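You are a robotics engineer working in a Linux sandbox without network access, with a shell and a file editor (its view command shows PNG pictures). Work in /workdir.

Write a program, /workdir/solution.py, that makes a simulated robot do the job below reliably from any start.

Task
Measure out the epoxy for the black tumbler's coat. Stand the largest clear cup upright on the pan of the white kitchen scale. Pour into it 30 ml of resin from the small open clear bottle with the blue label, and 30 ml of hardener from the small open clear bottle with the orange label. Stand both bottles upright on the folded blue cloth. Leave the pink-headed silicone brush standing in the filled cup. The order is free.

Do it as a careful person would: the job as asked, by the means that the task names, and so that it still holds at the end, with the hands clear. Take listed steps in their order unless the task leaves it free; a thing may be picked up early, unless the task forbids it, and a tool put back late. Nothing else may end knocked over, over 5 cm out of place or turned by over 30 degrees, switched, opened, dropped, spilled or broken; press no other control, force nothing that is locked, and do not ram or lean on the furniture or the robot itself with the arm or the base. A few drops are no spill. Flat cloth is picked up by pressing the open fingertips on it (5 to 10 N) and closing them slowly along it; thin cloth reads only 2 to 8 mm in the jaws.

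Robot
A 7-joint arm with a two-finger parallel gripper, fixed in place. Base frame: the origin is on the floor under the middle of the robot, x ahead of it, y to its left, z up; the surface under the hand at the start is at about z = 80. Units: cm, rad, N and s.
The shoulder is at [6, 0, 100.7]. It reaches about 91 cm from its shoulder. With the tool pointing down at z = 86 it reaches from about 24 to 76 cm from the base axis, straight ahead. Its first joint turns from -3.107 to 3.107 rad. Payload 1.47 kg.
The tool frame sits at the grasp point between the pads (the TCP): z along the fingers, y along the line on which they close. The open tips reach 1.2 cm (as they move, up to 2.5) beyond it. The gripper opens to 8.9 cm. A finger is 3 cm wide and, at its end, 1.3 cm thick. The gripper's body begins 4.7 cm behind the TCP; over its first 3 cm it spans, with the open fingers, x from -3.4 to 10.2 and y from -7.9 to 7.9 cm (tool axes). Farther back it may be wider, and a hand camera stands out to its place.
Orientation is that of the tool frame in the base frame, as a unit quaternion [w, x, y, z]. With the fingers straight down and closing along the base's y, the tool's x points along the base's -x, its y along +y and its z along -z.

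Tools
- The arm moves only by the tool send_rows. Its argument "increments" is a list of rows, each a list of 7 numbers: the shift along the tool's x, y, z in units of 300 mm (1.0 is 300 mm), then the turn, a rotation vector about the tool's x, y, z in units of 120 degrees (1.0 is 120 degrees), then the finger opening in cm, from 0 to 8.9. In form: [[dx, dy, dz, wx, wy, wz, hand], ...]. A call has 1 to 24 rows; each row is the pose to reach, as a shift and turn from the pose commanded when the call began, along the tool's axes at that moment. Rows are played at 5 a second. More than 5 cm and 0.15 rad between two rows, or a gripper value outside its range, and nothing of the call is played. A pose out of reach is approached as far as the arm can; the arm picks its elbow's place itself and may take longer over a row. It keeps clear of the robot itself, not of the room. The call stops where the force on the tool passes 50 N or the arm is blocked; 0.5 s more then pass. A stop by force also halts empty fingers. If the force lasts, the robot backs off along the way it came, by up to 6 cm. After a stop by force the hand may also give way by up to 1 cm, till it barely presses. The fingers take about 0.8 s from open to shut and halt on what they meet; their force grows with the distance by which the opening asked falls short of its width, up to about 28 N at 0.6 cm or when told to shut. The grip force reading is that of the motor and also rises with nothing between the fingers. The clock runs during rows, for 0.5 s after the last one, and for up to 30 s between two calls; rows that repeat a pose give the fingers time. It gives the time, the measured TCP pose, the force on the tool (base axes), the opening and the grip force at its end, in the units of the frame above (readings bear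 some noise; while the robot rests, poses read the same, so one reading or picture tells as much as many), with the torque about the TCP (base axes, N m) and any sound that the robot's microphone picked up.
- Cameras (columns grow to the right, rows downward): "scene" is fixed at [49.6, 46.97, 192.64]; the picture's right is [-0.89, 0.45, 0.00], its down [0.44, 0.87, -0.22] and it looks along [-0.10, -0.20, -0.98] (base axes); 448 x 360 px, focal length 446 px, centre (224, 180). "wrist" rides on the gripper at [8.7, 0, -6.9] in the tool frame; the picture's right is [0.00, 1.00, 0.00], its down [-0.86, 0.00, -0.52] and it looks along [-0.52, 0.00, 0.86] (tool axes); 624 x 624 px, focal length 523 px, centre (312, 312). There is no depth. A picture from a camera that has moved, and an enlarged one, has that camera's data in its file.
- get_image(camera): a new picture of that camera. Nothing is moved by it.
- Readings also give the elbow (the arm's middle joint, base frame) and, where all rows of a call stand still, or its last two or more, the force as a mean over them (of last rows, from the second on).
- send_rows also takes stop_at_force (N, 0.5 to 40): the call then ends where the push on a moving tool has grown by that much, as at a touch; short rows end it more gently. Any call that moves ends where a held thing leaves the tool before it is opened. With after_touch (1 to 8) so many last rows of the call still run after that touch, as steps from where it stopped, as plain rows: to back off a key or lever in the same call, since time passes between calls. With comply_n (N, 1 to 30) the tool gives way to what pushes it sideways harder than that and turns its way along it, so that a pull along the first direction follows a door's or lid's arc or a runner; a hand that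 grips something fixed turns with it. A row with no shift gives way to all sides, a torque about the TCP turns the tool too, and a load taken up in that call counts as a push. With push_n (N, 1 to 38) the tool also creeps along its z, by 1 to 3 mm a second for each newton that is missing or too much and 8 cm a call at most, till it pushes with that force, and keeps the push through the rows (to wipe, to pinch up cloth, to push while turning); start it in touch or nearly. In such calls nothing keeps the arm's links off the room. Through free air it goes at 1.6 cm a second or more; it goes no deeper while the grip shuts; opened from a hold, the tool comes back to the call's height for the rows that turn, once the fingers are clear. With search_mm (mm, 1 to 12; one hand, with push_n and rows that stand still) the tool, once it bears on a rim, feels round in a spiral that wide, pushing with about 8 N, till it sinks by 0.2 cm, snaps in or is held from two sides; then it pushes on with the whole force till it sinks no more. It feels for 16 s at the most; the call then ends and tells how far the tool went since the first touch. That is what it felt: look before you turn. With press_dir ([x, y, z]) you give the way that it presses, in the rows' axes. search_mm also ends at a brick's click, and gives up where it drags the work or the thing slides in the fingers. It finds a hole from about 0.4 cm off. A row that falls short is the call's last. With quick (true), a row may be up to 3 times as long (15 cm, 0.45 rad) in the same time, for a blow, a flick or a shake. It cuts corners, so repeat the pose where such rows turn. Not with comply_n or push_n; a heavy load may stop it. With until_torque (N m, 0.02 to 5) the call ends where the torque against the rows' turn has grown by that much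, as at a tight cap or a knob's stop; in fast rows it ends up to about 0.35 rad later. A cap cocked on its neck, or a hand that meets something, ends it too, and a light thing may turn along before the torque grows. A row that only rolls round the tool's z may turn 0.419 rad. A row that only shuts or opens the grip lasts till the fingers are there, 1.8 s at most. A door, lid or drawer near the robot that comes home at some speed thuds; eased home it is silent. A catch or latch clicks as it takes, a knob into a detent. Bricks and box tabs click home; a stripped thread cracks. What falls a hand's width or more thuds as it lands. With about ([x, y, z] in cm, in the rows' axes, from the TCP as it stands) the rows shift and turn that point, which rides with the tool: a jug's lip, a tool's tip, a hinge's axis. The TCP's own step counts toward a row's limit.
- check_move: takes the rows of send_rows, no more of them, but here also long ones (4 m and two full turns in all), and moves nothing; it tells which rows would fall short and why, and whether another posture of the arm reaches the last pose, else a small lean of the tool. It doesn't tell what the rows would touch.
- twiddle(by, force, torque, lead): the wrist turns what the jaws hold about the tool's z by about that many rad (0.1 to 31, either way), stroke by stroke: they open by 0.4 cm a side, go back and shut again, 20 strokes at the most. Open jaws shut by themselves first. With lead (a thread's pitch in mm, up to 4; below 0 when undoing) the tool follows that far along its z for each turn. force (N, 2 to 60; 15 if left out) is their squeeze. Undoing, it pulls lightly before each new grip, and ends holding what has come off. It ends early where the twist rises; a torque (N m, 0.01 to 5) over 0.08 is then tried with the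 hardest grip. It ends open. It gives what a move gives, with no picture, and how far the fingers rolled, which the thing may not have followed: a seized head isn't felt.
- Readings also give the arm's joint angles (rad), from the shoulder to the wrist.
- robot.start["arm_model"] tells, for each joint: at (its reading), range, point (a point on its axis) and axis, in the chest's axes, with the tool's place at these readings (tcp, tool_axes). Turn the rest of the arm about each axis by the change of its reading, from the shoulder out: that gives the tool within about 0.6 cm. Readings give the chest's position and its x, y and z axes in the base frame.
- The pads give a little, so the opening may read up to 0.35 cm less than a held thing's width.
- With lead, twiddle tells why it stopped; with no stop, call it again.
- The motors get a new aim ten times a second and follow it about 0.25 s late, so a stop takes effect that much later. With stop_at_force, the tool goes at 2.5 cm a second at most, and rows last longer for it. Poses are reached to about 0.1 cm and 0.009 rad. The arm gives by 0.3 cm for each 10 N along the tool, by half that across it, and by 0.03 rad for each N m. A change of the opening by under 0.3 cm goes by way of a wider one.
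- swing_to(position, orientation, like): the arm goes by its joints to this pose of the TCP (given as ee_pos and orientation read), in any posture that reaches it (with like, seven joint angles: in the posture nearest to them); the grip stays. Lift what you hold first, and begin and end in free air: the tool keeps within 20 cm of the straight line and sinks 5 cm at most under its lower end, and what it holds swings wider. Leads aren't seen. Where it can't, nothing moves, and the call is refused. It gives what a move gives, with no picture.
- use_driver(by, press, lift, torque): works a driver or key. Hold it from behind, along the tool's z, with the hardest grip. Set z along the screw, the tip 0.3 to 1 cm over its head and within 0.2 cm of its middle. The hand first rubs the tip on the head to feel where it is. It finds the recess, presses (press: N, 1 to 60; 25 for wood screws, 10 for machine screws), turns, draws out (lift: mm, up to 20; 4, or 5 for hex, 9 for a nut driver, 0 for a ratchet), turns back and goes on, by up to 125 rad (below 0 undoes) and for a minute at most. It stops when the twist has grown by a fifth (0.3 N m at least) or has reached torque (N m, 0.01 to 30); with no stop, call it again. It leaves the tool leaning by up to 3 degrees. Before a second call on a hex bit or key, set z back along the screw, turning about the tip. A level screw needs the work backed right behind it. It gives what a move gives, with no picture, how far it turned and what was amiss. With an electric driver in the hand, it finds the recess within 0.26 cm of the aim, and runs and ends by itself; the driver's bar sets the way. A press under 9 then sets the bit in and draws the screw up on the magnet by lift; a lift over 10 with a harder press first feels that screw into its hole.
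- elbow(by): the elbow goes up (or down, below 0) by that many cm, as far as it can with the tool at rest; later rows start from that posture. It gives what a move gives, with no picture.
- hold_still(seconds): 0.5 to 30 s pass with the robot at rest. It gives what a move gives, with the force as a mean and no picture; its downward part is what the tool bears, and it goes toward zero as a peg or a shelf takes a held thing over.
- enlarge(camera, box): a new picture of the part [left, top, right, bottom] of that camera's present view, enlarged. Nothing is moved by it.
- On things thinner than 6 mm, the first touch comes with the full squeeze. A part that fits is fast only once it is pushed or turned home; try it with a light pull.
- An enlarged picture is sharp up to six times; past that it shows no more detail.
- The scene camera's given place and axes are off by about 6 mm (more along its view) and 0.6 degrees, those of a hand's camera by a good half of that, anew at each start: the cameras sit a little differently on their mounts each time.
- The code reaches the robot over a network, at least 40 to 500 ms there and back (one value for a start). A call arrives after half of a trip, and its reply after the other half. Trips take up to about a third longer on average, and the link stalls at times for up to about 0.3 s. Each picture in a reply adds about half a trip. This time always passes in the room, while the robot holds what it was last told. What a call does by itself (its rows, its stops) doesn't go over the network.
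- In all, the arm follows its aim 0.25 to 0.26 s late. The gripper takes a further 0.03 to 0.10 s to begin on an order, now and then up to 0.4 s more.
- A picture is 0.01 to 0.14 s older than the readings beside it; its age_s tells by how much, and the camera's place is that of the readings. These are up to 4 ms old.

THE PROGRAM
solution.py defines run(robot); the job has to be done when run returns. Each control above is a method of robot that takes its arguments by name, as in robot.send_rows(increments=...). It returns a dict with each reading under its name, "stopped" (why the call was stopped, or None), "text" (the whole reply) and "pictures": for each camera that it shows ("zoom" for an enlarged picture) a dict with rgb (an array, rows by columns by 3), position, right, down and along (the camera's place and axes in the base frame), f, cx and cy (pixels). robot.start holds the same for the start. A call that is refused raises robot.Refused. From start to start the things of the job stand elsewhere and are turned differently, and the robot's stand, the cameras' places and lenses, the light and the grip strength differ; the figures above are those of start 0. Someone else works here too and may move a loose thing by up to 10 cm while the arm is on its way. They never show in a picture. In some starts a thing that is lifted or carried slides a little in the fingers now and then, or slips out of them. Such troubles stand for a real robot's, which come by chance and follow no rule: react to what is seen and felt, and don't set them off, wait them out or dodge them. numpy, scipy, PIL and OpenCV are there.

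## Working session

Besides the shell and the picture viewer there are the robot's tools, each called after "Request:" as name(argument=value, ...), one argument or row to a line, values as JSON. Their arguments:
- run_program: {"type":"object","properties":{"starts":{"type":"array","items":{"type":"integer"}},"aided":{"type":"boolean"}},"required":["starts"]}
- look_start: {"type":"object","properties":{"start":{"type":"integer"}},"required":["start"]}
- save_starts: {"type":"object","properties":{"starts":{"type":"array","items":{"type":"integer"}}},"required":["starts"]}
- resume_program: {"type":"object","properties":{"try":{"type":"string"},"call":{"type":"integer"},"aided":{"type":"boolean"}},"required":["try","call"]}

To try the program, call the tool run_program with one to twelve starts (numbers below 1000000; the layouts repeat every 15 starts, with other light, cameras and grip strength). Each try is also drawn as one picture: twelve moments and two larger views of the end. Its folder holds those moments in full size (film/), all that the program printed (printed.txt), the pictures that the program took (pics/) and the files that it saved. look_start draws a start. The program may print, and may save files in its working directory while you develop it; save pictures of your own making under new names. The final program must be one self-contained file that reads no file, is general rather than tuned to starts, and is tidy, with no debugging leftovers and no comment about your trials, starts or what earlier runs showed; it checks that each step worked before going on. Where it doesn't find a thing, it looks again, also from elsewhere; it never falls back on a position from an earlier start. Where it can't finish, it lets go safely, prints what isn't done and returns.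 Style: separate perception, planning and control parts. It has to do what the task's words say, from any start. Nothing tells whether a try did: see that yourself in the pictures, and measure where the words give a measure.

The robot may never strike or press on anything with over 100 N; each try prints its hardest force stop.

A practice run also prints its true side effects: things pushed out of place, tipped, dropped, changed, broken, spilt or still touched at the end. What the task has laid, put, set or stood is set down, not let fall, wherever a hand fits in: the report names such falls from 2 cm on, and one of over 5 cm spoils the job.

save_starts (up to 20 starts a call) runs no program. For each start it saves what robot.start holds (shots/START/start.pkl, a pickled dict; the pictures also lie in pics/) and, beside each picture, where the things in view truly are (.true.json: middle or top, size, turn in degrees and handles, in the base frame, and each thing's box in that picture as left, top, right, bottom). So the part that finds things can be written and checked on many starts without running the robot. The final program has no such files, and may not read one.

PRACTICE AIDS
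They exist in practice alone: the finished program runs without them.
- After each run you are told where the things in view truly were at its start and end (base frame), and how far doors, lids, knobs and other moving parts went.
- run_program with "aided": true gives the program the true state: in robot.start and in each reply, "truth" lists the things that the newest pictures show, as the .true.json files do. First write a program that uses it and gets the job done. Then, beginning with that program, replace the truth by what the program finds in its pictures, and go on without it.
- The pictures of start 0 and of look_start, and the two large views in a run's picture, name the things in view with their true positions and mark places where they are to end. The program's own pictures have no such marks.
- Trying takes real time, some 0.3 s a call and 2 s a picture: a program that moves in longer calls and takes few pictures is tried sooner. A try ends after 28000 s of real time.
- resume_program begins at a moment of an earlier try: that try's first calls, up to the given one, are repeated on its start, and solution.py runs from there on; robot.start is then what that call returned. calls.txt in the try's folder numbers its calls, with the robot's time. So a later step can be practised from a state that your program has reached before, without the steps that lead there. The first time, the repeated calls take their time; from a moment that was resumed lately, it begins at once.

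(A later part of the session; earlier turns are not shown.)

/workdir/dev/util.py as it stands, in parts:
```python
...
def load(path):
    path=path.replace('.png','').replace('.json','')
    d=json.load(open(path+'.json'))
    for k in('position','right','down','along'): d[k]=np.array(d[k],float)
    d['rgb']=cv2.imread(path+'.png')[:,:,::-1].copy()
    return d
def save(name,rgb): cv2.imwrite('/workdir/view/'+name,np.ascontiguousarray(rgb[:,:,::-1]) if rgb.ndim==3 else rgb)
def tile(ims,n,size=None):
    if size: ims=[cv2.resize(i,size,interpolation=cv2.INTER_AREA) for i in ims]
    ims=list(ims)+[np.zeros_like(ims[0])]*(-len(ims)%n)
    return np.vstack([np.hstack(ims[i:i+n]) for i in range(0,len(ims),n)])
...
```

```bash
cd /workdir; cat dev/src/4_control.py
```

```text
# ======================================================================================
# Control
# ======================================================================================

WIDE_OPEN, MAX_ROWS = 8.9, 24


class Setback(Exception):
    """A step did not go as it should."""


class Arm:
    """Moves the hand through poses in the base frame."""

    def __init__(self, robot):
        self.robot, self.reply, self.order = robot, robot.start, WIDE_OPEN

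    @property
    def pose(self):
        w, x, y, z = self.reply['orientation']
        return Pose(np.array(self.reply['ee_pos'], float), Rotation.from_quat([x, y, z, w]).as_matrix())

    @property
    def opening(self):
        return self.reply['opening']

    def rows(self, poses):
        now = self.pose
        return [[*map(float, (pose.p - now.p) @ now.R / 30), *map(float, turn_between(now.R, pose.R) / deg(120)),
                 float(self.order)] for pose in poses]

    def reaches(self, poses):
        return not self.robot.check_move(increments=self.rows(poses)).get('would fall short')

    def follow(self, poses):
        """Play the poses, five a second."""
        for first in range(0, len(poses), MAX_ROWS):
            part = poses[first:first + MAX_ROWS]
            self.reply = self.robot.send_rows(increments=self.rows(part))
            if self.reply['stopped']:
                raise Setback(self.reply['stopped'])
            if np.linalg.norm(self.pose.p - part[-1].p) > 1.5:
                raise Setback('the arm fell short of its aim')

    def move(self, *waypoints, step=3.5):
        starts = [self.pose, *waypoints]
        self.follow([pose for start, end in zip(starts, waypoints) for pose in line(start, end, step)])

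    def settle(self, pose, step=3.5):
        """Move to a pose, and make up for what the arm misses it by."""
        self.move(pose, step=step)
        if np.linalg.norm(self.pose.p - pose.p) > 0.15:
            self.move(pose)

    def rise(self):
        """Go up clear of all things; a hand that is pitched past the vertical comes back on the way."""
        pose = aloft(self.pose)
        if hand_pitch(pose) > deg(90):
            pose = Pose(pose.p, hand_turn(hand_heading(pose), deg(75)))
        if self.pose.p[2] < CRUISE_Z - 1.5:
            self.move(pose)

    def raise_elbow(self):
        """Undo the elbow's drift to the side."""
        if abs(self.reply['joint angles'][2]) > 0.45:
            try:
                self.reply = self.robot.elbow(by=30)
            except self.robot.Refused:
                pass

    def swing(self, pose):
        """Take the empty hand to a pose high over the table, with the elbow up and the wrist unwound."""
        self.rise()
        x, y, z, w = map(float, Rotation.from_matrix(pose.R).as_quat())
        try:
            self.reply = self.robot.swing_to(position=[*map(float, pose.p)], orientation=[w, x, y, z],
                                             like=[bearing(pose.p), 0, 0, 1.5, 0, 1.2, 0])
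        except self.robot.Refused:
            self.move(pose)
        if self.reply['stopped']:
            raise Setback(self.reply['stopped'])
        self.raise_elbow()

    def grip(self, opening):
        self.order = opening
        self.reply = self.robot.send_rows(increments=[[0, 0, 0, 0, 0, 0, float(opening)]] * 2)

    def lower_to_touch(self, z, force=3.0):
        """Go down until something bears, slowly near the height z, where that should be. Tells if it did."""
        now = self.pose
        heights = [*np.arange(now.p[2], z + 0.8, -0.45)[1:], *np.arange(min(now.p[2], z + 0.8), z - 0.9, -0.15)[1:]]
        for first in range(0, len(heights), MAX_ROWS):
            poses = [Pose(at_height(now.p, height), now.R) for height in heights[first:first + MAX_ROWS]]
            self.reply = self.robot.send_rows(increments=self.rows(poses), stop_at_force=force)
            if self.reply['stopped']:
                return True
        return False

    def wait(self, seconds):
        self.reply = self.robot.hold_still(seconds=seconds)

    def picture(self):
        return self.robot.get_image(camera='wrist')['pictures']['wrist']
```

```bash
cd /workdir; cat dev/src/5_job.py; cat dev/log.py; cat dev/nopour.py
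```

```text
# ======================================================================================
# The job
# ======================================================================================

# 30 ml of either part weigh a little over 30 g.
GRAMS = {'resin': 31.0, 'hardener': 30.6}
GRIP_WIDTHS = {'cup': (0.3, 1.8), 'resin': (4.6, 5.7), 'hardener': (4.6, 5.7), 'brush': (0.45, 1.5)}


class Job:
    def __init__(self, robot):
        self.arm, self.world = Arm(robot), World()
        self.doses = {name: Dose(grams) for name, grams in GRAMS.items()}
        self.view = None
        self.held = None
        self.grasp = None
        self.hidden_at = {}
        self.weight_without_brush = None

    # ---- looking

    def snap(self):
        self.view = View(self.arm.picture(), self.world.mount)

    def look(self, *names):
        """Take a picture and find the named things in it, or all; gives the names of those seen."""
        self.snap()
        self.seen = self.world.update(self.view, names or [name for name in THINGS if name != self.held])
        if not names:
            self.world.note_small_cups(self.view)
        return self.seen

    def go_look(self, pose):
        if np.linalg.norm(pose.p - self.arm.pose.p) > 1 or np.linalg.norm(turn_between(pose.R, self.arm.pose.R)) > 0.05:
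            self.arm.swing(pose)
        if self.arm.order < WIDE_OPEN:
            self.arm.grip(WIDE_OPEN)
        return self.look()

    def search(self, names):
        """Sweep over the workplace until these things have been seen; gives those that were not."""
        missing = set(names)
        for poses in search_poses():
            for pose in poses:
                missing -= self.go_look(pose)
            if not missing:
                break
        return missing

    def glimpse(self, name):
        """Look for a thing round its last place, from above and from aside; tells if it was seen well."""
        for height, swerve in ((26, 0), (38, 0), (28, 40), (28, -40)):
            target = self.middle_of(name)
            if name in self.go_look(view_pose(target, TABLE_Z + height + (6 if name == 'cloth' else 0), deg(swerve))):
                if apart(self.middle_of(name), target) < 5:
                    return True
        return False

    def middle_of(self, name):
        place, heading, _ = self.world.things[name]
        return place - level(heading) * {'scale': PAN_OFFSET * 0.7, 'brush': BRUSH_LENGTH / 2}.get(name, 0)

    def locate(self, name):
        """Where a thing is now."""
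        if not (name in self.world.things and self.glimpse(name)):
            if self.search([name]) or not self.glimpse(name):
                raise Setback(f'the {name} is not to be seen')
        return self.world.things[name]

    def calibrate(self):
        """Find how the hand's camera sits on its mount by viewing the scale from several sides."""
        for _ in range(2):
            looks = []
            for pose in calibration_poses(self.locate('scale')):
                self.arm.swing(pose)
                if self.look('scale'):
                    looks.append((self.view, self.world.things['scale']))
            mount = fit_mount(looks) if len(looks) >= 3 else None
            if mount is not None:
                self.world.mount = mount
                return

    def weigh(self):
        """Read the scale in the last picture, or else from other sides."""
        for swerve in (30, -30, 60, -60, None):
            grams = read_display(self.view, self.world.things['scale'])
            if grams is not None or swerve is None:
                return grams
            self.go_look(view_pose(display_of(self.world.things['scale']), CRUISE_Z, deg(swerve)))

    # ---- taking and leaving

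    def choose(self, approaches, name):
        """The best of the approaches that the arm can make from where it is."""
        for approach in ranked(approaches, self.world.obstacles(but=name))[:25]:
            waiting = shifted(approach.pose, approach.back)
            if self.arm.reaches([aloft(waiting), waiting, approach.pose, aloft(approach.pose)]):
                return approach
        raise Setback(f'the arm finds no way with the {name}')

    def drift(self, name, expected, needed=True):
        """Look whether a thing is still where it was; gives the small correction that the picture shows."""
        if self.look(name):
            now = self.world.things[name]
            turned = abs(np.sin(now.heading - expected.heading)) if name == 'brush' else 0
            if apart(now.place, expected.place) > 1.5 or turned > 0.1:
                raise Setback(f'the {name} has been moved')
            return now.place - expected.place
        if needed and apart(self.hidden_at.get(name, SHOULDER), expected.place) > 1:
            self.hidden_at[name] = expected.place
            raise Setback(f'the {name} is not where it was')
        return np.zeros(3)

    def reach_for(self, name, sighting, approach):
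        """Bring the open fingers to just before a thing, checking on the way that it stays put."""
        self.arm.order = approach.opening
        waiting = shifted(approach.pose, approach.back)
        self.arm.move(aloft(waiting))
        correction = self.drift(name, sighting)
        self.arm.settle(shifted(waiting, correction))
        sighting = sighting._replace(place=sighting.place + correction)
        correction = correction + self.drift(name, sighting)
        return approach._replace(pose=shifted(approach.pose, correction))

    def take(self, name, approach):
        """Shut the fingers on a thing."""
        self.grasp = approach._replace(pose=self.arm.pose)
        self.held = name
        self.arm.grip(0)
        self.check_grip()

    def has_grip(self):
        least, most = GRIP_WIDTHS[self.held]
        return least < self.arm.opening < most

    def check_grip(self):
        if not self.has_grip():
            raise Setback(f'the {self.held} is not in the fingers')

    def lift(self):
        self.arm.move(shifted(self.arm.pose, 2 * UP), step=1.0)
        self.check_grip()
        self.arm.move(aloft(self.arm.pose), step=2.5)
        self.check_grip()

    def set_down(self, approach, force=3.0):
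        """Lower the held thing from above until it bears, let go and back away."""
        self.arm.settle(shifted(approach.pose, 2.5 * UP), step=2.5)
        self.check_grip()
        if not self.arm.lower_to_touch(approach.pose.p[2], force):
            raise Setback(f'nothing bears the {self.held}')
        self.let_go(approach)

    def let_go(self, approach):
        self.arm.grip(approach.opening)
        self.held = None
        self.arm.move(shifted(self.arm.pose, approach.back), step=2.0)
        self.arm.rise()

    def make_safe(self):
        """After a setback: put what is still held back where it was taken, and lift the hand clear."""
        self.arm.wait(0.5)
        if self.held and self.has_grip():
            self.arm.rise()
            self.arm.move(Pose(self.arm.pose.p, turn(UP * (hand_heading(self.arm.pose) - hand_heading(self.grasp.pose)))
                               @ self.grasp.pose.R))
            self.arm.move(aloft(self.grasp.pose), shifted(self.grasp.pose, 4 * UP))
            self.arm.lower_to_touch(self.grasp.pose.p[2])
        if self.held:
            self.let_go(self.grasp)
        self.arm.rise()

    # ---- the cup

    def cup_is_on_pan(self):
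        scale = self.locate('scale')
        return 'cup' in self.seen and apart(self.world.things['cup'].place, scale.place) < 2.5

    def move_cup(self):
        cup = self.locate('cup')
        approach = self.reach_for('cup', cup, self.choose(cup_grasps(cup), 'cup'))
        foot = (self.world.things['cup'].place - approach.pose.p) @ approach.pose.R
        self.arm.settle(approach.pose, step=1.5)
        self.take('cup', approach)
        self.lift()
        self.arm.move(view_pose(display_of(self.world.things['scale']), CRUISE_Z + 3, 0.0, deg(82)))
        self.check_grip()
        self.look('scale')
        landing = self.choose(cup_landings(approach.pose, foot, self.world.things['scale'].place), 'cup')
        self.arm.move(aloft(landing.pose))
        self.set_down(landing)

    # ---- the bottles

    def bottle_is_on_cloth(self, name):
        self.locate('cloth')
        return self.world.lies_on('cloth', self.locate(name).place, margin=BOTTLE_RADIUS - 0.5)

    def bottle_hold(self, hold):
        """How the bottle sits in the hand in the last picture; small changes of its tilt are only noise."""
        seen = held_ring(self.view, LABELS[self.held], self.arm.pose)
        if seen is None:
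            return hold
        ring, pitch = seen[0] * [1, 0, 1], seen[1] - self.pitch_bias
        slid = np.linalg.norm(ring - hold.point) > 0.15 or abs(pitch - hold.pitch) > deg(4)
        return Hold(ring, pitch if abs(pitch - hold.pitch) > deg(2) else hold.pitch) if slid else hold

    def take_bottle(self, name):
        bottle = self.locate(name)
        approach = self.reach_for(name, bottle, self.choose(bottle_grasps(bottle, self.world.things['scale']), name))
        self.arm.settle(approach.pose, step=1.5)
        self.take(name, approach)
        self.snap()
        hand = self.arm.pose
        hold = Hold((bottle.place + RING_HEIGHT * UP - hand.p) @ hand.R * [1, 0, 1], BOTTLE_PITCH)
        seen = held_ring(self.view, LABELS[name], hand)
        self.pitch_bias = seen[1] - BOTTLE_PITCH if seen else 0.0
        hold = self.bottle_hold(hold)
        self.lift()
        return hold

    def come_to_cup(self, hold):
        """Bring the upright bottle beside the cup; gives the cup's place, the heading and the hold."""
        scale = self.world.things['scale']
        for _ in range(4):
            cup = self.world.things['cup'].place
            heading = next((heading for heading in pour_headings(scale, swerve_of(self.arm.pose))[:12]
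                            if self.arm.reaches([aloft(pour_pose(hold, cup, heading, 0)),
                                                 *(pour_pose(hold, cup, heading, tilt) for tilt in (0, 30, 65, 105))])),
                           None)
            if heading is None:
                raise Setback('the arm cannot pour there')
            station = pour_pose(hold, cup, heading, 0)
            self.arm.move(aloft(self.arm.pose), aloft(station), station)
            self.check_grip()
            if not self.look('cup') or self.world.things['cup'].place[2] != PAN_Z:
                raise Setback('the cup is not on the scale')
            hold = self.bottle_hold(hold)
            if apart(cup, self.world.things['cup'].place) < 1.5:
                return self.world.things['cup'].place, heading, hold
        raise Setback('the cup keeps moving')

    def tilt(self, at, start, end):
        self.arm.follow([at(tilt) for tilt in np.linspace(start, end, int(abs(end - start) / 5) + 2)[1:]])

    def read_tilted(self, at, rest, least, most):
        """Read the scale while the bottle rests just short of pouring, or else from farther back."""
        scale = self.world.things['scale']
        for tilt in (rest, rest - 4, 58, 48, 30):
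            if tilt != rest:
                self.tilt(at, rest, tilt)
            self.snap()
            grams = read_display(self.view, scale)
            if tilt != rest:
                self.tilt(at, tilt, rest)
            if grams is not None and least <= grams <= most:
                return grams
        raise Setback('the scale cannot be read')

    def pour(self, dose, hold):
        """Pour in short tilts, reading the scale after each, until the dose is in the cup."""
        cup, heading, hold = self.come_to_cup(hold)

        def at(tilt, nudge=(0.0, 0.0)):
            return pour_pose(hold, cup, heading, tilt, nudge)
        rest = 0.0
        try:
            for _ in range(14):
                tilt = dose.next_tilt()
                if dose.done or tilt > 115:
                    break
                if rest < tilt - 15:
                    self.tilt(at, rest, tilt - 9)
                rest = tilt - 9
                self.arm.follow([at(tilt - 6), at(tilt - 4), at(tilt - 2), *[at(tilt)] * 11, at(tilt - 4), at(rest),
                                 at(rest, (0.5, -0.25)), *[at(rest, (1.0, -0.5))] * 7])
                self.check_grip()
                shown = dose.tare + dose.poured
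                dose.learn(tilt, self.read_tilted(at, rest, shown - 3, shown + 45))
                hold = self.bottle_hold(hold)
        finally:
            tilted = np.degrees(hand_pitch(self.arm.pose) - hold.pitch)
            self.tilt(at, tilted, 0)
        return hold

    def stand_on_cloth(self, hold):
        name, side = self.held, swerve_of(self.arm.pose)
        taken = [self.world.things[other].place for other in LABELS
                 if other != name and self.world.lies_on('cloth', self.world.things[other].place, -2)]
        self.snap()
        hold = self.bottle_hold(hold)
        self.arm.rise()
        landing = self.choose(bottle_landings(hold, self.world.things['cloth'], side, taken), name)
        self.arm.move(aloft(landing.pose))
        self.snap()
        self.world.things[name] = Sighting(landing.pose.p + landing.pose.R @ bottle_point(hold, 0), 0.0, 1.0)
        self.set_down(landing)

    def use_bottle(self, name):
        """Pour what is still missing from a bottle and stand it on the cloth."""
        dose = self.doses[name]
        if not dose.done:
            if not self.cup_is_on_pan():
                self.move_cup()
                if not self.cup_is_on_pan():
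                    raise Setback('the cup is not on the scale')
            shown = self.weigh()
            if shown is None:
                raise Setback('the scale cannot be read')
            if dose.tare is None:
                dose.tare = shown
            dose.poured = shown - dose.tare
        hold = self.take_bottle(name)
        if not dose.done:
            hold = self.pour(dose, hold)
        self.stand_on_cloth(hold)

    # ---- the brush

    def brush_is_in_cup(self):
        if self.weight_without_brush is None:
            return False
        cup = self.locate('cup')
        if shows_pink(self.view, cup.place + 2 * UP, LARGE_CUP.floor):
            return True
        self.locate('scale')
        return (self.weigh() or 0) > self.weight_without_brush + 3

    def brush_hold(self, hold, pinch):
        """The brush's tip and slant in the hand, after any slip that the last picture shows."""
        head = held_head(self.view, self.arm.pose)
        if head is None:
            raise Setback('the brush has turned in the fingers')
        if self.head_bias is None:
            self.head_bias = head - (hold.point - HEAD_LENGTH * hand_turn(0, hold.pitch)[0])
        head = head - self.head_bias
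        along = (head - pinch) / np.linalg.norm(head - pinch)
        return Hold(head + HEAD_LENGTH * along, float(np.arctan2(along[0], along[2])))

    def move_brush(self):
        self.locate('scale')
        self.weight_without_brush = self.weigh() or np.inf
        brush = self.locate('brush')
        approach = self.reach_for('brush', brush, self.choose([brush_grasp(brush)], 'brush'))
        tip = self.world.things['brush'].place + BRUSH_AXIS * UP
        self.arm.settle(shifted(approach.pose, 1.2 * UP), step=1.5)
        self.arm.lower_to_touch(approach.pose.p[2])
        self.arm.move(Pose(at_height(approach.pose.p, self.touch_z(approach) + 0.15), approach.pose.R))
        self.take('brush', approach)
        hand = self.arm.pose
        hold = Hold((tip - hand.p) @ hand.R * [1, 0, 1], BRUSH_PITCH)
        pinch = hold.point - BRUSH_GRIP * hand_turn(0, BRUSH_PITCH)[0]
        self.head_bias = None
        self.snap()
        self.brush_hold(hold, pinch)
        self.lift()
        cup = self.world.things['cup']
        self.arm.move(view_pose(cup.place - 3 * level(bearing(cup.place)), CRUISE_Z, deg(15), BRUSH_PITCH))
        self.arm.raise_elbow()
        cup = cup.place + self.drift('cup', cup)
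        hold = self.brush_hold(hold, pinch)
        heading = next((heading for heading in bearing(cup) + deg([15, 30, -15, -30, 45, -45, 60, -60, 80, -80])
                        if self.arm.reaches(brush_route(hold, cup, heading))), None)
        if heading is None:
            raise Setback('the arm finds no way with the brush')
        self.arm.settle(brush_route(hold, cup, heading)[0])
        self.snap()
        *way, landing = brush_route(self.brush_hold(hold, pinch), cup, heading)
        self.arm.move(*way, step=1.5)
        self.arm.lower_to_touch(landing.p[2] + 0.5, 2.0)
        self.let_go(Approach(landing, -4 * landing.R[:, 2], 2.8, 0.0))

    def touch_z(self, approach):
        return max(self.arm.pose.p[2], approach.pose.p[2] - 0.3)

    # ---- the whole

    def steps(self):
        """What is to be done, how to tell that it is, and how to do it."""
        yield 'the cup stands on the scale', self.cup_is_on_pan, self.move_cup
        for name, dose in self.doses.items():
            yield (f'the {name} is poured and its bottle stands on the cloth',
                   lambda name=name, dose=dose: dose.done and self.bottle_is_on_cloth(name),
                   partial(self.use_bottle, name))
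        yield 'the brush stands in the cup', self.brush_is_in_cup, self.move_brush

    def achieve(self, is_done, do, tries=6):
        for remaining in range(tries, -1, -1):
            try:
                if is_done():
                    return True
                if remaining:
                    do()
            except (Setback, self.arm.robot.Refused) as setback:
                print(f'Setback: {setback}')
                self.make_safe()
        return False

    def work(self):
        """Do the job; gives what is not done."""
        self.search(THINGS)
        self.calibrate()
        return [aim for aim, is_done, do in self.steps() if not self.achieve(is_done, do)]


def run(robot):
    job = Job(robot)
    undone = job.work()
    print('; '.join(f'{name}: {dose.poured} g' for name, dose in job.doses.items()))
    print('Not done: ' + '; '.join(undone) if undone else 'Done.')
# ---- dev logging (never in the final file)
import time as _time, json as _json, traceback as _tb
np.set_printoptions(precision=2,suppress=True,linewidth=200)
_LOG=open('log.txt','w'); _TN={'cup':'large mixing cup','resin':'fast resin bottle','hardener':'fast hardener bottle','cloth':'folded cleaning cloth','scale':'kitchen scale pan','brush':'silicone brush'}
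_truth={}; _n=[0]
def L(*a): print(*a,file=_LOG,flush=True)
class _Robot:
    def __init__(s,r): s._r=r; s.start=r.start; s.Refused=r.Refused
    def __getattr__(s,k):
        f=getattr(s._r,k)
        def g(**kw):
            _n[0]+=1
            try: r=f(**kw)
            except s.Refused as e: L(f'  #{_n[0]} {k} REFUSED',e); raise
            t=r.get('truth')
            if t:
                if isinstance(t,dict): t=t.get('things',t)
                for x in t:
                    o=_truth.get(x['name']); c=lambda y: np.array(y.get('centre',y.get('top')),float)
                    if o and np.linalg.norm(c(o)-c(x))>0.6: L('    TRUE',x['name'],c(o),'->',c(x),x.get('yaw'),x.get('tilt'))
                    _truth[x['name']]=x
            if k in('send_rows','swing_to','hold_still','elbow'):
                L(f"  #{_n[0]} {k[:5]} n={len(kw.get('increments',[]))} t={r['time_s']} p={r['ee_pos']} o={r['opening']} F={r['wrist_force']} q={np.array(r['joint angles'])}",r['stopped'] or '',r.get('sound') or '')
            elif k=='check_move' and r.get('would fall short'): L(f'  #{_n[0]} check',str(r.get('would fall short'))[:200])
            elif k=='get_image': L(f'  #{_n[0]} image')
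            return r
        return g
def _wrap(cls,name,show=True):
    f=getattr(cls,name)
    def g(self,*a,**k):
        L('>',name,*[x for x in a if isinstance(x,(str,int,float))])
        r=f(self,*a,**k)
        if show and r is not None: L('<',name,r if not isinstance(r,Approach) else (r.pose.p,round(np.degrees(swerve_of(r.pose))),round(r.cost,2)))
        return r
    setattr(cls,name,g)
for _m in 'calibrate weigh choose take lift set_down make_safe cup_is_on_pan move_cup bottle_is_on_cloth bottle_hold take_bottle come_to_cup read_tilted stand_on_cloth brush_is_in_cup brush_hold move_brush search drift'.split():
    if hasattr(Job,_m): _wrap(Job,_m)
_upd=World.update
def _update(self,view,names):
    t0=_time.process_time(); seen=_upd(self,view,names); o=[]
    for n in seen:
        s=self.things[n]; x=_truth.get(_TN[n]); e=''
        if x:
            c=np.array(x.get('centre',x.get('top')),float)
            if n=='brush': c=c+7.75*level(deg(x['yaw']+90))
            e=f' err={apart(c,s.place):.2f}'
        o.append(f'{n} {s.place} s={s.score:.2f}{e}')
    L('    saw',' | '.join(o),'' if len(names)>2 else f'(of {names})',f'{_time.process_time()-t0:.1f}s'); return seen
World.update=_update
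_fm=fit_mount
def fit_mount(looks):
    m=_fm(looks); L('MOUNT',len(looks),m is not None and (m[:3],np.degrees(m[3:]))); return m
_learn=Dose.learn
def _l(self,tilt,shown):
    _learn(self,tilt,shown); L(f'POUR tilt={tilt:.1f} shown={shown} poured={self.poured} onset={self.onset:.1f}')
Dose.learn=_l
_run=run
def run(robot):
    try: _run(_Robot(robot))
    except Exception: L(_tb.format_exc()); print(_tb.format_exc()[-700:])
# ---- dev: go through the motions, tilt only a little
def _pour(self,dose,hold):
    cup,heading,hold=self.come_to_cup(hold)
    dose.poured=31
    return hold
Job.pour=_pour
```

```bash
cd /workdir; ls runs; cat dev/sheet.py; cat dev/util.py; cat dev/tp.py; grep -v TRUE runs/012_start22/log.txt | grep -n -E "cloth|Setback|make_safe|image" | head -120 | cut -c1-220
```

```text
002_start1
003_start0
004_start0
005_start0
006_start0
007_start2
007_start4
008_start0
009_start0
010_start1
010_start11
010_start12
010_start13
010_start3
010_start4
010_start5
010_start6
010_start7
010_start8
011_start0
011_start6
012_start16
012_start17
012_start18
012_start19
012_start20
012_start22
012_start23
012_start24
import sys; sys.path.insert(0,'/workdir/dev')
from util import *
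run,cam,n,sz=sys.argv[1],sys.argv[2],int(sys.argv[3]),int(sys.argv[4])
fs=sorted(glob.glob(f'/workdir/runs/{run}*/pics/*_{cam}.png'))
if len(sys.argv)>5:
    a=sys.argv[5]
    fs=eval('fs['+a+']') if ':' in a else [f for f in fs if int(os.path.basename(f).split('_')[0]) in map(int,a.split(','))]
ims=[]
for f in fs:
    im=cv2.imread(f)[:,:,::-1]; im=cv2.resize(im,(sz,sz*im.shape[0]//im.shape[1]),interpolation=cv2.INTER_AREA).copy()
    cv2.putText(im,os.path.basename(f)[:3],(4,18),0,0.6,(255,255,0),2); ims.append(im)
save('a.png',tile(ims,n))
import json, cv2, numpy as np, pickle, glob, os
def load(path):
    path=path.replace('.png','').replace('.json','')
    d=json.load(open(path+'.json'))
    for k in('position','right','down','along'): d[k]=np.array(d[k],float)
    d['rgb']=cv2.imread(path+'.png')[:,:,::-1].copy()
    return d
def save(name,rgb): cv2.imwrite('/workdir/view/'+name,np.ascontiguousarray(rgb[:,:,::-1]) if rgb.ndim==3 else rgb)
def tile(ims,n,size=None):
    if size: ims=[cv2.resize(i,size,interpolation=cv2.INTER_AREA) for i in ims]
    ims=list(ims)+[np.zeros_like(ims[0])]*(-len(ims)%n)
    return np.vstack([np.hstack(ims[i:i+n]) for i in range(0,len(ims),n)])
def proj(pic,P):
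    d=np.asarray(P,float)-pic['position']; z=d@pic['along']
    return np.stack([pic['cx']+pic['f']*(d@pic['right'])/z,pic['cy']+pic['f']*(d@pic['down'])/z],-1)
def back(pic,u,v,z):
    d=pic['along']+pic['right']*(u-pic['cx'])/pic['f']+pic['down']*(v-pic['cy'])/pic['f']
    return pic['position']+d*(z-pic['position'][2])/d[2]
def rect(pic,o,ex,ey,w,h,res,interp=cv2.INTER_LINEAR):
    """plane patch centred at o, ex to the right, ey downwards"""
    W,H=int(round(w*res)),int(round(h*res))
    X,Y=np.meshgrid((np.arange(W)-(W-1)/2)/res,(np.arange(H)-(H-1)/2)/res)
    uv=proj(pic,np.asarray(o)+X[...,None]*np.asarray(ex)+Y[...,None]*np.asarray(ey)).astype(np.float32)-0.5
    return cv2.remap(pic['rgb'],uv[...,0],uv[...,1],interp)
import sys,time; sys.path.insert(0,'/workdir/dev')
from util import *
exec(open('/workdir/dev/src/0_head.py').read()+open('/workdir/dev/src/1_perception.py').read())
np.set_printoptions(precision=2,suppress=True,linewidth=170)
def things(s):
    t={}
    for f in glob.glob(f'/workdir/shots/{s%15}/pics/*.true.json'):
        for x in json.load(open(f))['things']: t.setdefault(x['name'],x)
    return t
if __name__=='__main__':
  which=sys.argv[1].split(',')
  for s in (1,3,4,5,6,7,8,11,12,13):
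    T=things(s); out={k:[] for k in which}; t0=time.time()
    for n,f in enumerate(sorted(glob.glob(f'runs/010_start{s}/pics/*_wrist.png'))):
        v=View(load(f)); a=v.aim(85); 
        for k in which:
            if k=='cup': r=find_cups(v,LARGE_CUP,80,a,30); c=T['large mixing cup']['centre']
            if k=='small': r=find_cups(v,SMALL_CUP,80,a,30); c=T.get('mixing cup',{'centre':[0,0,0]})['centre']
            if k=='blue': r=find_bottles(v,'blue',80,a,30); c=T['fast resin bottle']['centre']
            if k=='orange': r=find_bottles(v,'orange',80,a,30); c=T['fast hardener bottle']['centre']
            if k=='cloth': r=find_cloths(v,a,35); c=T['folded cleaning cloth']['centre']
            if k=='brush': r=find_brushes(v,80,a,35); b=T['silicone brush']; c=np.array(b['centre'])+7.75*level(deg(b['yaw']+90))
            if k=='scale': r=find_scales(v,a,35); c=T['kitchen scale pan']['top']
            for x in r: out[k].append(f"{n}:{x.place[0]-c[0]:+.2f},{x.place[1]-c[1]:+.2f}"+(f" h{x.heading if k in ('cup','small') else np.degrees(x.heading)%360:.2f}" if x.heading else '')+f" s{x.score:.2f}")
    for k in which: print(s,k,' | '.join(out[k]))
  print(time.time()-t0)
3:  #2 image
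4:    saw resin [21.17 42.94 80.  ] s=0.69 err=0.65 | cloth [15.5  58.74 82.  ] s=0.89 err=0.70  2.2s
6:  #4 image
9:  #6 image
12:  #8 image
18:  #11 image
23:  #15 image
27:  #18 image
31:  #21 image
35:  #24 image
39:  #27 image
45:  #30 image
50:  #32 image
56:  #35 image
61:  #37 image
72:  #44 image
88:  #56 image
92:  #57 image
100:  #60 image
101:    saw resin [21.8  42.67 80.  ] s=1.00 err=0.13 | cloth [16.29 58.13 82.  ] s=0.90 err=0.58  1.6s
106:  #63 image
112:  #66 image
119:  #70 image
128:  #75 image
133:> stand_on_cloth
134:  #76 image
141:  #80 image
149:> bottle_is_on_cloth resin
152:  #89 image
155:  #91 image
159:  #94 image
163:  #97 image
167:  #99 image
168:    saw resin [11.48 58.05 82.  ] s=0.77 err=0.05 | cloth [15.99 58.48 82.  ] s=0.90 err=0.31  2.1s
170:  #101 image
173:  #103 image
176:  #105 image
180:  #107 image
183:  #109 image
187:  #112 image
191:  #115 image
193:> make_safe
195:> bottle_is_on_cloth resin
197:  #118 image
200:  #120 image
204:  #123 image
208:  #126 image
212:  #128 image
213:    saw resin [11.49 58.04 82.  ] s=0.77 err=0.06 | cloth [16.04 58.56 82.  ] s=0.90 err=0.21  1.8s
215:  #130 image
218:  #132 image
221:  #134 image
225:  #136 image
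228:  #138 image
232:  #141 image
236:  #144 image
238:> make_safe
240:> bottle_is_on_cloth resin
242:  #147 image
245:  #149 image
249:  #152 image
253:  #155 image
257:  #157 image
258:    saw resin [11.48 58.05 82.  ] s=0.81 err=0.06 | cloth [16.   58.49 82.  ] s=0.91 err=0.29  2.6s
260:  #159 image
263:  #161 image
266:  #163 image
270:  #165 image
273:  #167 image
277:  #170 image
281:  #173 image
283:> make_safe
285:> bottle_is_on_cloth resin
287:  #176 image
290:  #178 image
294:  #181 image
298:  #184 image
302:  #186 image
303:    saw resin [11.49 58.04 82.  ] s=0.79 err=0.07 | cloth [16.09 58.45 82.  ] s=0.90 err=0.27  2.3s
305:  #188 image
308:  #190 image
311:  #192 image
315:  #194 image
318:  #196 image
322:  #199 image
326:  #202 image
328:> make_safe
330:> bottle_is_on_cloth resin
332:  #205 image
335:  #207 image
339:  #210 image
343:  #213 image
347:  #215 image
348:    saw resin [11.5  58.02 82.  ] s=0.79 err=0.08 | cloth [16.08 58.55 82.  ] s=0.90 err=0.19  2.6s
350:  #217 image
353:  #219 image
356:  #221 image
360:  #223 image
363:  #225 image
367:  #228 image
371:  #231 image
373:> make_safe
375:> bottle_is_on_cloth resin
377:  #234 image
380:  #236 image
384:  #239 image
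388:  #242 image
392:  #244 image
393:    saw resin [11.5  58.06 82.  ] s=0.79 err=0.04 | cloth [16.03 58.55 82.  ] s=0.91 err=0.23  2.3s
395:  #246 image
398:  #248 image
401:  #250 image
405:  #252 image
408:  #254 image
412:  #257 image
416:  #260 image
418:> make_safe
423:  #264 image
430:  #266 image
436:  #269 image
```

```bash
cd /workdir; grep -v TRUE runs/012_start16/log.txt | grep -v "check " | sed -n 30,90p | cut -c1-230; ls runs/012_start16/pics | head
```

```text
  #20 send_ n=8 t=37.9 p=[40.29, 22.24, 104.0] o=8.91 F=[0.0, 0.4, -0.1] q=[ 0.97 -0.66 -0.36  2.58 -0.4   0.68  0.3 ]  
  #21 image
    saw scale [46.29 32.44 81.8 ] s=0.06 err=0.22 (of ('scale',)) 0.2s
  #22 swing n=0 t=40.4 p=[46.98, 1.96, 122.04] o=8.91 F=[0.1, 0.4, -0.4] q=[ 0.61 -0.56 -0.52  1.93  0.05  1.27 -0.64]  
  #23 elbow n=0 t=41.4 p=[47.0, 1.99, 122.01] o=8.91 F=[0.0, 0.6, 0.0] q=[ 0.42 -0.51 -0.4   1.93  0.16  1.28 -0.73]  
  #24 image
    saw scale [46.27 32.71 81.8 ] s=0.05 err=0.39 (of ('scale',)) 0.2s
  #25 swing n=0 t=43.9 p=[44.16, 15.18, 104.02] o=8.91 F=[0.0, -0.2, 0.0] q=[ 1.51 -0.76 -1.1   2.19 -0.17  1.17 -1.21]  
  #26 elbow n=0 t=45.4 p=[44.15, 15.13, 104.0] o=8.91 F=[0.1, 0.3, -0.5] q=[ 0.74 -0.3  -0.57  2.18  0.4   1.23 -1.68]  
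  #27 image
    saw scale [46.54 32.27 81.8 ] s=0.05 err=0.14 (of ('scale',)) 0.2s
MOUNT 5 (array([ 0.24, -0.23,  0.94]), array([ 0.01, -0.1 ,  0.09]))
> cup_is_on_pan
  #28 swing_to REFUSED it found no way there; nothing moved
  #29 send_ n=10 t=48.6 p=[38.46, 24.79, 105.93] o=8.91 F=[0.1, 0.5, -0.2] q=[ 0.4  -0.66  0.22  2.55  0.25  0.7  -0.2 ]  
  #30 image
    saw scale [46.68 32.46 81.8 ] s=0.06 err=0.19  1.6s
< cup_is_on_pan False
> move_cup
  #31 swing n=0 t=53.0 p=[64.53, 15.52, 106.05] o=8.91 F=[0.3, -0.6, -0.2] q=[ 0.24  0.05  0.02  1.92 -0.01  0.62  0.01]  
  #32 image
    saw cup [70.51 16.44 80.  ] s=0.98 err=0.12 | hardener [56.59 12.28 80.  ] s=0.90 err=0.09 | scale [75.5  -6.73 81.8 ] s=0.07 err=48.71  1.7s
> choose cup
< choose (array([69.06, 20.1 , 88.6 ]), -3, 0.0)
  #34 send_ n=2 t=57.6 p=[69.22, 20.11, 105.03] o=3.95 F=[0.2, 0.0, 0.0] q=[ 0.31  0.32  0.03  1.55 -0.17  0.84  0.16]  
> drift cup
  #35 image
    saw cup [70.48 16.46 80.  ] s=0.86 err=0.10 (of ('cup',)) 0.9s
< drift [-0.03  0.02  0.  ]
  #36 send_ n=3 t=60.2 p=[68.88, 20.21, 95.69] o=3.95 F=[0.4, 0.0, 0.3] q=[ 0.32  0.38  0.02  1.74 -0.21  0.61  0.21]  
  #37 send_ n=1 t=61.0 p=[69.18, 20.16, 95.54] o=3.95 F=[-0.5, -0.7, -0.5] q=[ 0.32  0.39  0.01  1.73 -0.21  0.61  0.22]  
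> drift cup
  #38 image
    saw cup [70.49 16.39 80.  ] s=0.82 err=0.10 (of ('cup',)) 0.4s
< drift [ 0.01 -0.07  0.  ]
  #39 send_ n=5 t=63.1 p=[68.97, 19.96, 88.58] o=3.95 F=[0.5, -0.5, 0.4] q=[ 0.33  0.47 -0.01  1.81 -0.25  0.43  0.26]  
> take cup
  #40 send_ n=2 t=64.7 p=[68.97, 19.95, 88.56] o=0.98 F=[0.6, 0.0, 0.9] q=[ 0.33  0.47 -0.01  1.81 -0.25  0.43  0.26]  
> lift
  #41 send_ n=2 t=65.7 p=[68.94, 19.83, 90.48] o=0.98 F=[-0.2, -0.1, -0.5] q=[ 0.32  0.44 -0.    1.8  -0.24  0.47  0.24]  
  #42 send_ n=6 t=67.7 p=[69.0, 19.9, 105.01] o=0.98 F=[-0.8, 0.2, -0.7] q=[ 0.31  0.3   0.04  1.57 -0.17  0.84  0.16]  
  #43 send_ n=6 t=69.5 p=[62.31, 1.1, 108.05] o=0.98 F=[0.5, -0.4, -1.4] q=[ 0.08  0.18 -0.07  1.53  0.02  1.3  -0.01]  
  #44 image
    saw  (of ('scale',)) 0.2s
> choose cup
< choose (array([75.38, -2.8 , 90.4 ]), -3, np.float64(0.06))
  #46 send_ n=4 t=71.5 p=[75.63, -2.79, 104.99] o=0.98 F=[0.0, -0.4, 0.1] q=[ 0.08  0.45 -0.12  1.37 -0.08  0.9   0.1 ]  
> set_down
  #47 send_ n=5 t=73.1 p=[75.32, -2.9, 92.99] o=0.98 F=[0.4, 0.5, -0.2] q=[ 0.08  0.52 -0.12  1.62 -0.1   0.58  0.13]  
  #48 send_ n=14 t=76.5 p=[75.42, -2.99, 89.46] o=0.98 F=[-0.7, -0.5, -0.6] q=[ 0.08  0.56 -0.13  1.65 -0.1   0.5   0.14]  
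> make_safe
  #49 hold_ n=0 t=77.6 p=[75.42, -2.97, 89.46] o=0.98 F=[0.0, 0.3, 0.3] q=[ 0.08  0.56 -0.13  1.65 -0.1   0.5   0.14]  
  #50 send_ n=5 t=79.2 p=[75.46, -2.98, 104.88] o=0.98 F=[0.2, -0.9, -1.0] q=[ 0.07  0.44 -0.11  1.39 -0.08  0.89  0.09]  
  #51 send_ n=1 t=80.0 p=[75.48, -2.95, 104.89] o=0.98 F=[0.1, 0.1, -0.8] q=[ 0.07  0.44 -0.11  1.38 -0.08  0.9   0.09]  
  #52 send_ n=11 t=83.0 p=[69.41, 19.99, 92.71] o=0.98 F=[0.3, -0.2, -1.0] q=[ 0.32  0.42  0.    1.76 -0.23  0.53  0.24]  
  #53 send_ n=18 t=86.4 p=[69.13, 19.87, 88.57] o=0.98 F=[-0.7, -0.4, -0.2] q=[ 0.33  0.47 -0.01  1.81 -0.26  0.43  0.27] stopped in row 14: the force on the tool changed by as much as was asked; the commanded pose now lies on the
  #54 send_ n=2 t=87.8 p=[69.13, 19.86, 88.56] o=4.04 F=[0.3, 0.1, -0.3] q=[ 0.33  0.47 -0.01  1.81 -0.26  0.43  0.27]  
  #55 send_ n=4 t=89.2 p=[69.1, 19.9, 95.34] o=4.04 F=[1.0, 0.0, -0.6] q=[ 0.32  0.38  0.01  1.75 -0.22  0.59  0.22]  
  #56 send_ n=3 t=90.5 p=[69.16, 19.97, 105.13] o=4.04 F=[0.4, -0.6, -0.1] q=[ 0.31  0.31  0.03  1.56 -0.17  0.84  0.17]  
> cup_is_on_pan
  #57 swing n=0 t=92.5 p=[64.73, -1.0, 106.0] o=4.04 F=[1.0, 0.1, -0.4] q=[ 0.07 -0.01 -0.09  2.   -0.01  0.61  0.01]  
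000_scene.json
000_scene.png
000_wrist.json
000_wrist.png
002_wrist.json
002_wrist.png
005_wrist.json
005_wrist.png
007_wrist.json
007_wrist.png
```

```bash
cd /workdir; ls runs/012_start22/pics | grep wrist.png | head -40 | tr '\n' ' '; echo; ls runs/012_start16/pics | grep wrist.png | head -20 | tr '\n' ' '; head -40 runs/012_start22/calls.txt | cut -c1-150
```

```text
000_wrist.png 002_wrist.png 005_wrist.png 007_wrist.png 010_wrist.png 014_wrist.png 019_wrist.png 023_wrist.png 026_wrist.png 030_wrist.png 034_wrist.png 038_wrist.png 040_wrist.png 044_wrist.png 047_wrist.png 056_wrist.png 071_wrist.png 072_wrist.png 077_wrist.png 081_wrist.png 084_wrist.png 089_wrist.png 095_wrist.png 096_wrist.png 101_wrist.png 112_wrist.png 114_wrist.png 118_wrist.png 121_wrist.png 124_wrist.png 126_wrist.png 129_wrist.png 132_wrist.png 134_wrist.png 137_wrist.png 140_wrist.png 144_wrist.png 147_wrist.png 150_wrist.png 153_wrist.png 
000_wrist.png 002_wrist.png 005_wrist.png 007_wrist.png 010_wrist.png 014_wrist.png 019_wrist.png 022_wrist.png 026_wrist.png 029_wrist.png 033_wrist.png 036_wrist.png 039_wrist.png 042_wrist.png 046_wrist.png 053_wrist.png 073_wrist.png 075_wrist.png 079_wrist.png 082_wrist.png 1 3.7 s swing_to
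2 4.1 s get_image
3 8.7 s swing_to
4 9.1 s get_image
5 13.3 s swing_to
6 13.7 s get_image
7 19.0 s swing_to
8 19.5 s get_image
9 27.9 s send_rows
10 28.3 s get_image
11 34.5 s send_rows
12 36.1 s elbow
13 36.6 s get_image
14 39.6 s swing_to
15 41.3 s elbow
16 41.7 s get_image
17 45.3 s send_rows
18 45.8 s get_image
19 49.2 s swing_to
20 50.6 s elbow
21 51.1 s get_image
22 55.1 s swing_to
23 57.4 s elbow
24 57.8 s get_image
25 62.0 s send_rows
26 62.4 s get_image
27 66.8 s swing_to
28 67.2 s get_image
29 70.3 s check_move
30 72.4 s send_rows
31 72.9 s get_image
32 75.6 s send_rows
33 76.1 s get_image
34 78.7 s send_rows
35 80.7 s send_rows
36 82.5 s send_rows
37 83.8 s send_rows
38 86.0 s send_rows
39 88.6 s send_rows
40 89.1 s get_image
```

```bash
cd /workdir; python3 - <<'E'
import sys; sys.path.insert(0,'dev')
from util import *
ims=[cv2.imread(f'runs/012_start22/pics/{n:03d}_wrist.png')[:,:,::-1] for n in (77,112,114,118,121,126)]+[cv2.imread(f'runs/012_start16/pics/{n:03d}_wrist.png')[:,:,::-1] for n in (39,42)]
save('a.png',tile(ims,4,(420,420)))
E
```

```text
(no output)
```

View /workdir/view/a.png

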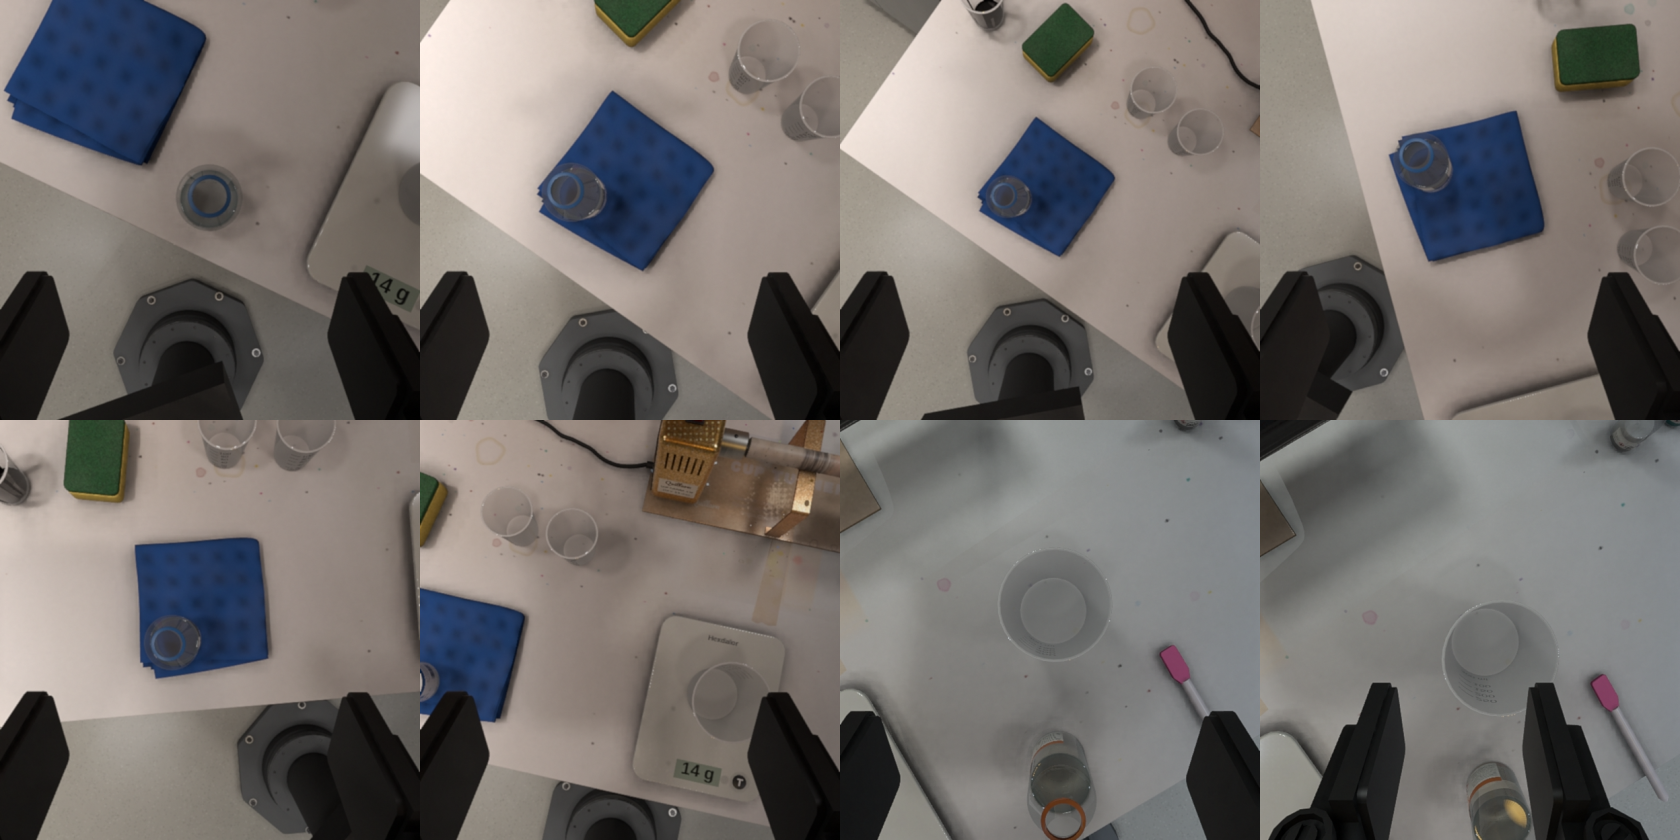

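```bash
cd /workdir; python3 - <<'E'
import json,glob
for s in range(15):
    t={}
    for f in glob.glob(f'shots/{s}/pics/*.true.json'):
        for x in json.load(open(f))['things']: t.setdefault(x['name'],x)
    def g(n): 
        x=t.get(n); 
        return x and (x.get('size'),x.get('centre',x.get('top')),x.get('yaw'))
    print(s,g('folded cleaning cloth'),g('kitchen scale'), g('fast resin bottle') and g('fast resin bottle')[0], g('large mixing cup') and g('large mixing cup')[0], g('silicone brush') and g('silicone brush')[0])
E
cat dev/to.py
```

```text
0 ([16.1, 16.8, 2.0], [21.0, 57.5, 81.0], -122.0) ([17.0, 22.0, 1.8], [48.8, 34.6, 80.9], -45.0) [5.2, 5.2, 13.8] [8.4, 8.2, 9.0] [1.9, 1.1, 15.5]
1 ([16.1, 16.8, 2.0], [18.0, 56.1, 81.0], -158.0) ([17.0, 22.0, 1.8], [45.3, 31.1, 80.9], -45.0) [5.2, 5.2, 13.8] [8.4, 8.2, 9.0] [1.9, 1.1, 15.5]
2 ([16.1, 16.8, 2.0], [16.6, 55.1, 81.0], 65.0) ([17.0, 22.0, 1.8], [45.2, 31.1, 80.9], -45.0) [5.2, 5.2, 13.8] [8.4, 8.2, 9.0] [1.9, 1.1, 15.5]
3 ([16.1, 16.8, 2.0], [18.9, 59.1, 81.0], -170.0) None [5.2, 5.2, 13.8] [8.4, 8.2, 9.0] [1.9, 1.1, 15.5]
4 ([16.1, 16.8, 2.0], [18.1, 61.5, 81.0], 142.0) ([17.0, 22.0, 1.8], [45.2, 38.2, 80.9], -45.0) [5.2, 5.2, 13.8] [8.4, 8.2, 9.0] [1.9, 1.1, 15.5]
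5 ([16.1, 16.8, 2.0], [14.0, 50.8, 81.0], 45.0) None [5.2, 5.2, 13.8] [8.4, 8.2, 9.0] [1.9, 1.1, 15.5]
6 ([16.1, 16.8, 2.0], [11.2, 50.0, 81.0], -42.0) None [5.2, 5.2, 13.8] [8.4, 8.2, 9.0] [1.9, 1.1, 15.5]
7 ([16.1, 16.8, 2.0], [16.3, 58.7, 81.0], -45.0) None [5.2, 5.2, 13.8] [8.4, 8.2, 9.0] [1.9, 1.1, 15.5]
8 ([16.1, 16.8, 2.0], [20.6, 59.3, 81.0], 115.0) ([17.0, 22.0, 1.8], [45.2, 38.2, 80.9], -45.0) [5.2, 5.2, 13.8] [8.4, 8.2, 9.0] [1.9, 1.1, 15.5]
9 ([16.1, 16.8, 2.0], [18.1, 56.4, 81.0], 48.0) ([17.0, 22.0, 1.8], [48.8, 34.7, 80.9], -45.0) [5.2, 5.2, 13.8] [8.4, 8.2, 9.0] [1.9, 1.1, 15.5]
10 ([16.1, 16.8, 2.0], [17.4, 56.2, 81.0], 145.0) None [5.2, 5.2, 13.8] [8.4, 8.2, 9.0] [1.9, 1.1, 15.5]
11 ([16.1, 16.8, 2.0], [20.9, 63.1, 81.0], -147.0) None [5.2, 5.2, 13.8] [8.4, 8.2, 9.0] [1.9, 1.1, 15.5]
12 ([16.1, 16.8, 2.0], [8.1, 57.1, 81.0], -61.0) ([17.0, 22.0, 1.8], [34.6, 34.7, 80.9], -45.0) [5.2, 5.2, 13.8] [8.4, 8.2, 9.0] [1.9, 1.1, 15.5]
13 ([16.1, 16.8, 2.0], [15.6, 49.4, 81.0], -136.0) ([17.0, 22.0, 1.8], [41.7, 27.6, 80.9], -45.0) [5.2, 5.2, 13.8] [8.4, 8.2, 9.0] [1.9, 1.1, 15.5]
14 ([16.1, 16.8, 2.0], [11.4, 62.1, 81.0], -14.0) None [5.2, 5.2, 13.8] [8.4, 8.2, 9.0] [1.9, 1.1, 15.5]
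import sys; sys.path.insert(0,'/workdir/dev')
from tp import *
exec(open('/workdir/dev/src/2_reading.py').read())
sc=Sighting(np.array([50.1,35.9,81.8]),deg(45),1)
fs=sorted(glob.glob('runs/008_start0/pics/*_wrist.png'))[-25:-2]; tr=[14,14,14,15,16,17,19,20,23,25,27,30,32,36,41,45,51,56,62,67,73,79,85]
fs+=[f'runs/009_start0/pics/{n}_wrist.png' for n in (145,147,150,152,154,157,159,161,164,166)]; tr+=[85,88,93,100,110,119,129,140,150,159]
fs+=[f'runs/005_start0/pics/{n:03d}_wrist.png' for n in (10,18,24,32)]; tr+=[0,14,14,14]
def hand_of(v):
    # nominal mount
    A=np.array([[0,1,0],[-0.857,0,-0.515],[-0.515,0,0.857]]); R=v.axes.T@A
    return Pose(v.eye-R@np.array([8.7,0,-6.9]),R)
for f,t in zip(fs,tr):
    v=View(load(f)); t0=time.time(); r=read_display(v,sc); h=held_ring(v,'orange' if '009' in f[:9] else 'blue',hand_of(v))
    print(f[5:8],f[-13:-10],t,r[0],'%.2f %.2f'%r[1:],'OK' if t==r[0] else 'BAD', h and (h[0],round(np.degrees(np.arctan2(-h[1][2],h[1][0])),1)),'%.2f'%(time.time()-t0))
for s in (1,3,4,5,6,7,8,11,12,13):
    o=[]
    for f in sorted(glob.glob(f'runs/010_start{s}/pics/*_wrist.png')):
        v=View(load(f))
        for x in find_scales(v,v.aim(82),35): r=read_display(v,x); o.append('%d %.2f %.2f'%r)
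    print(s,o)
```

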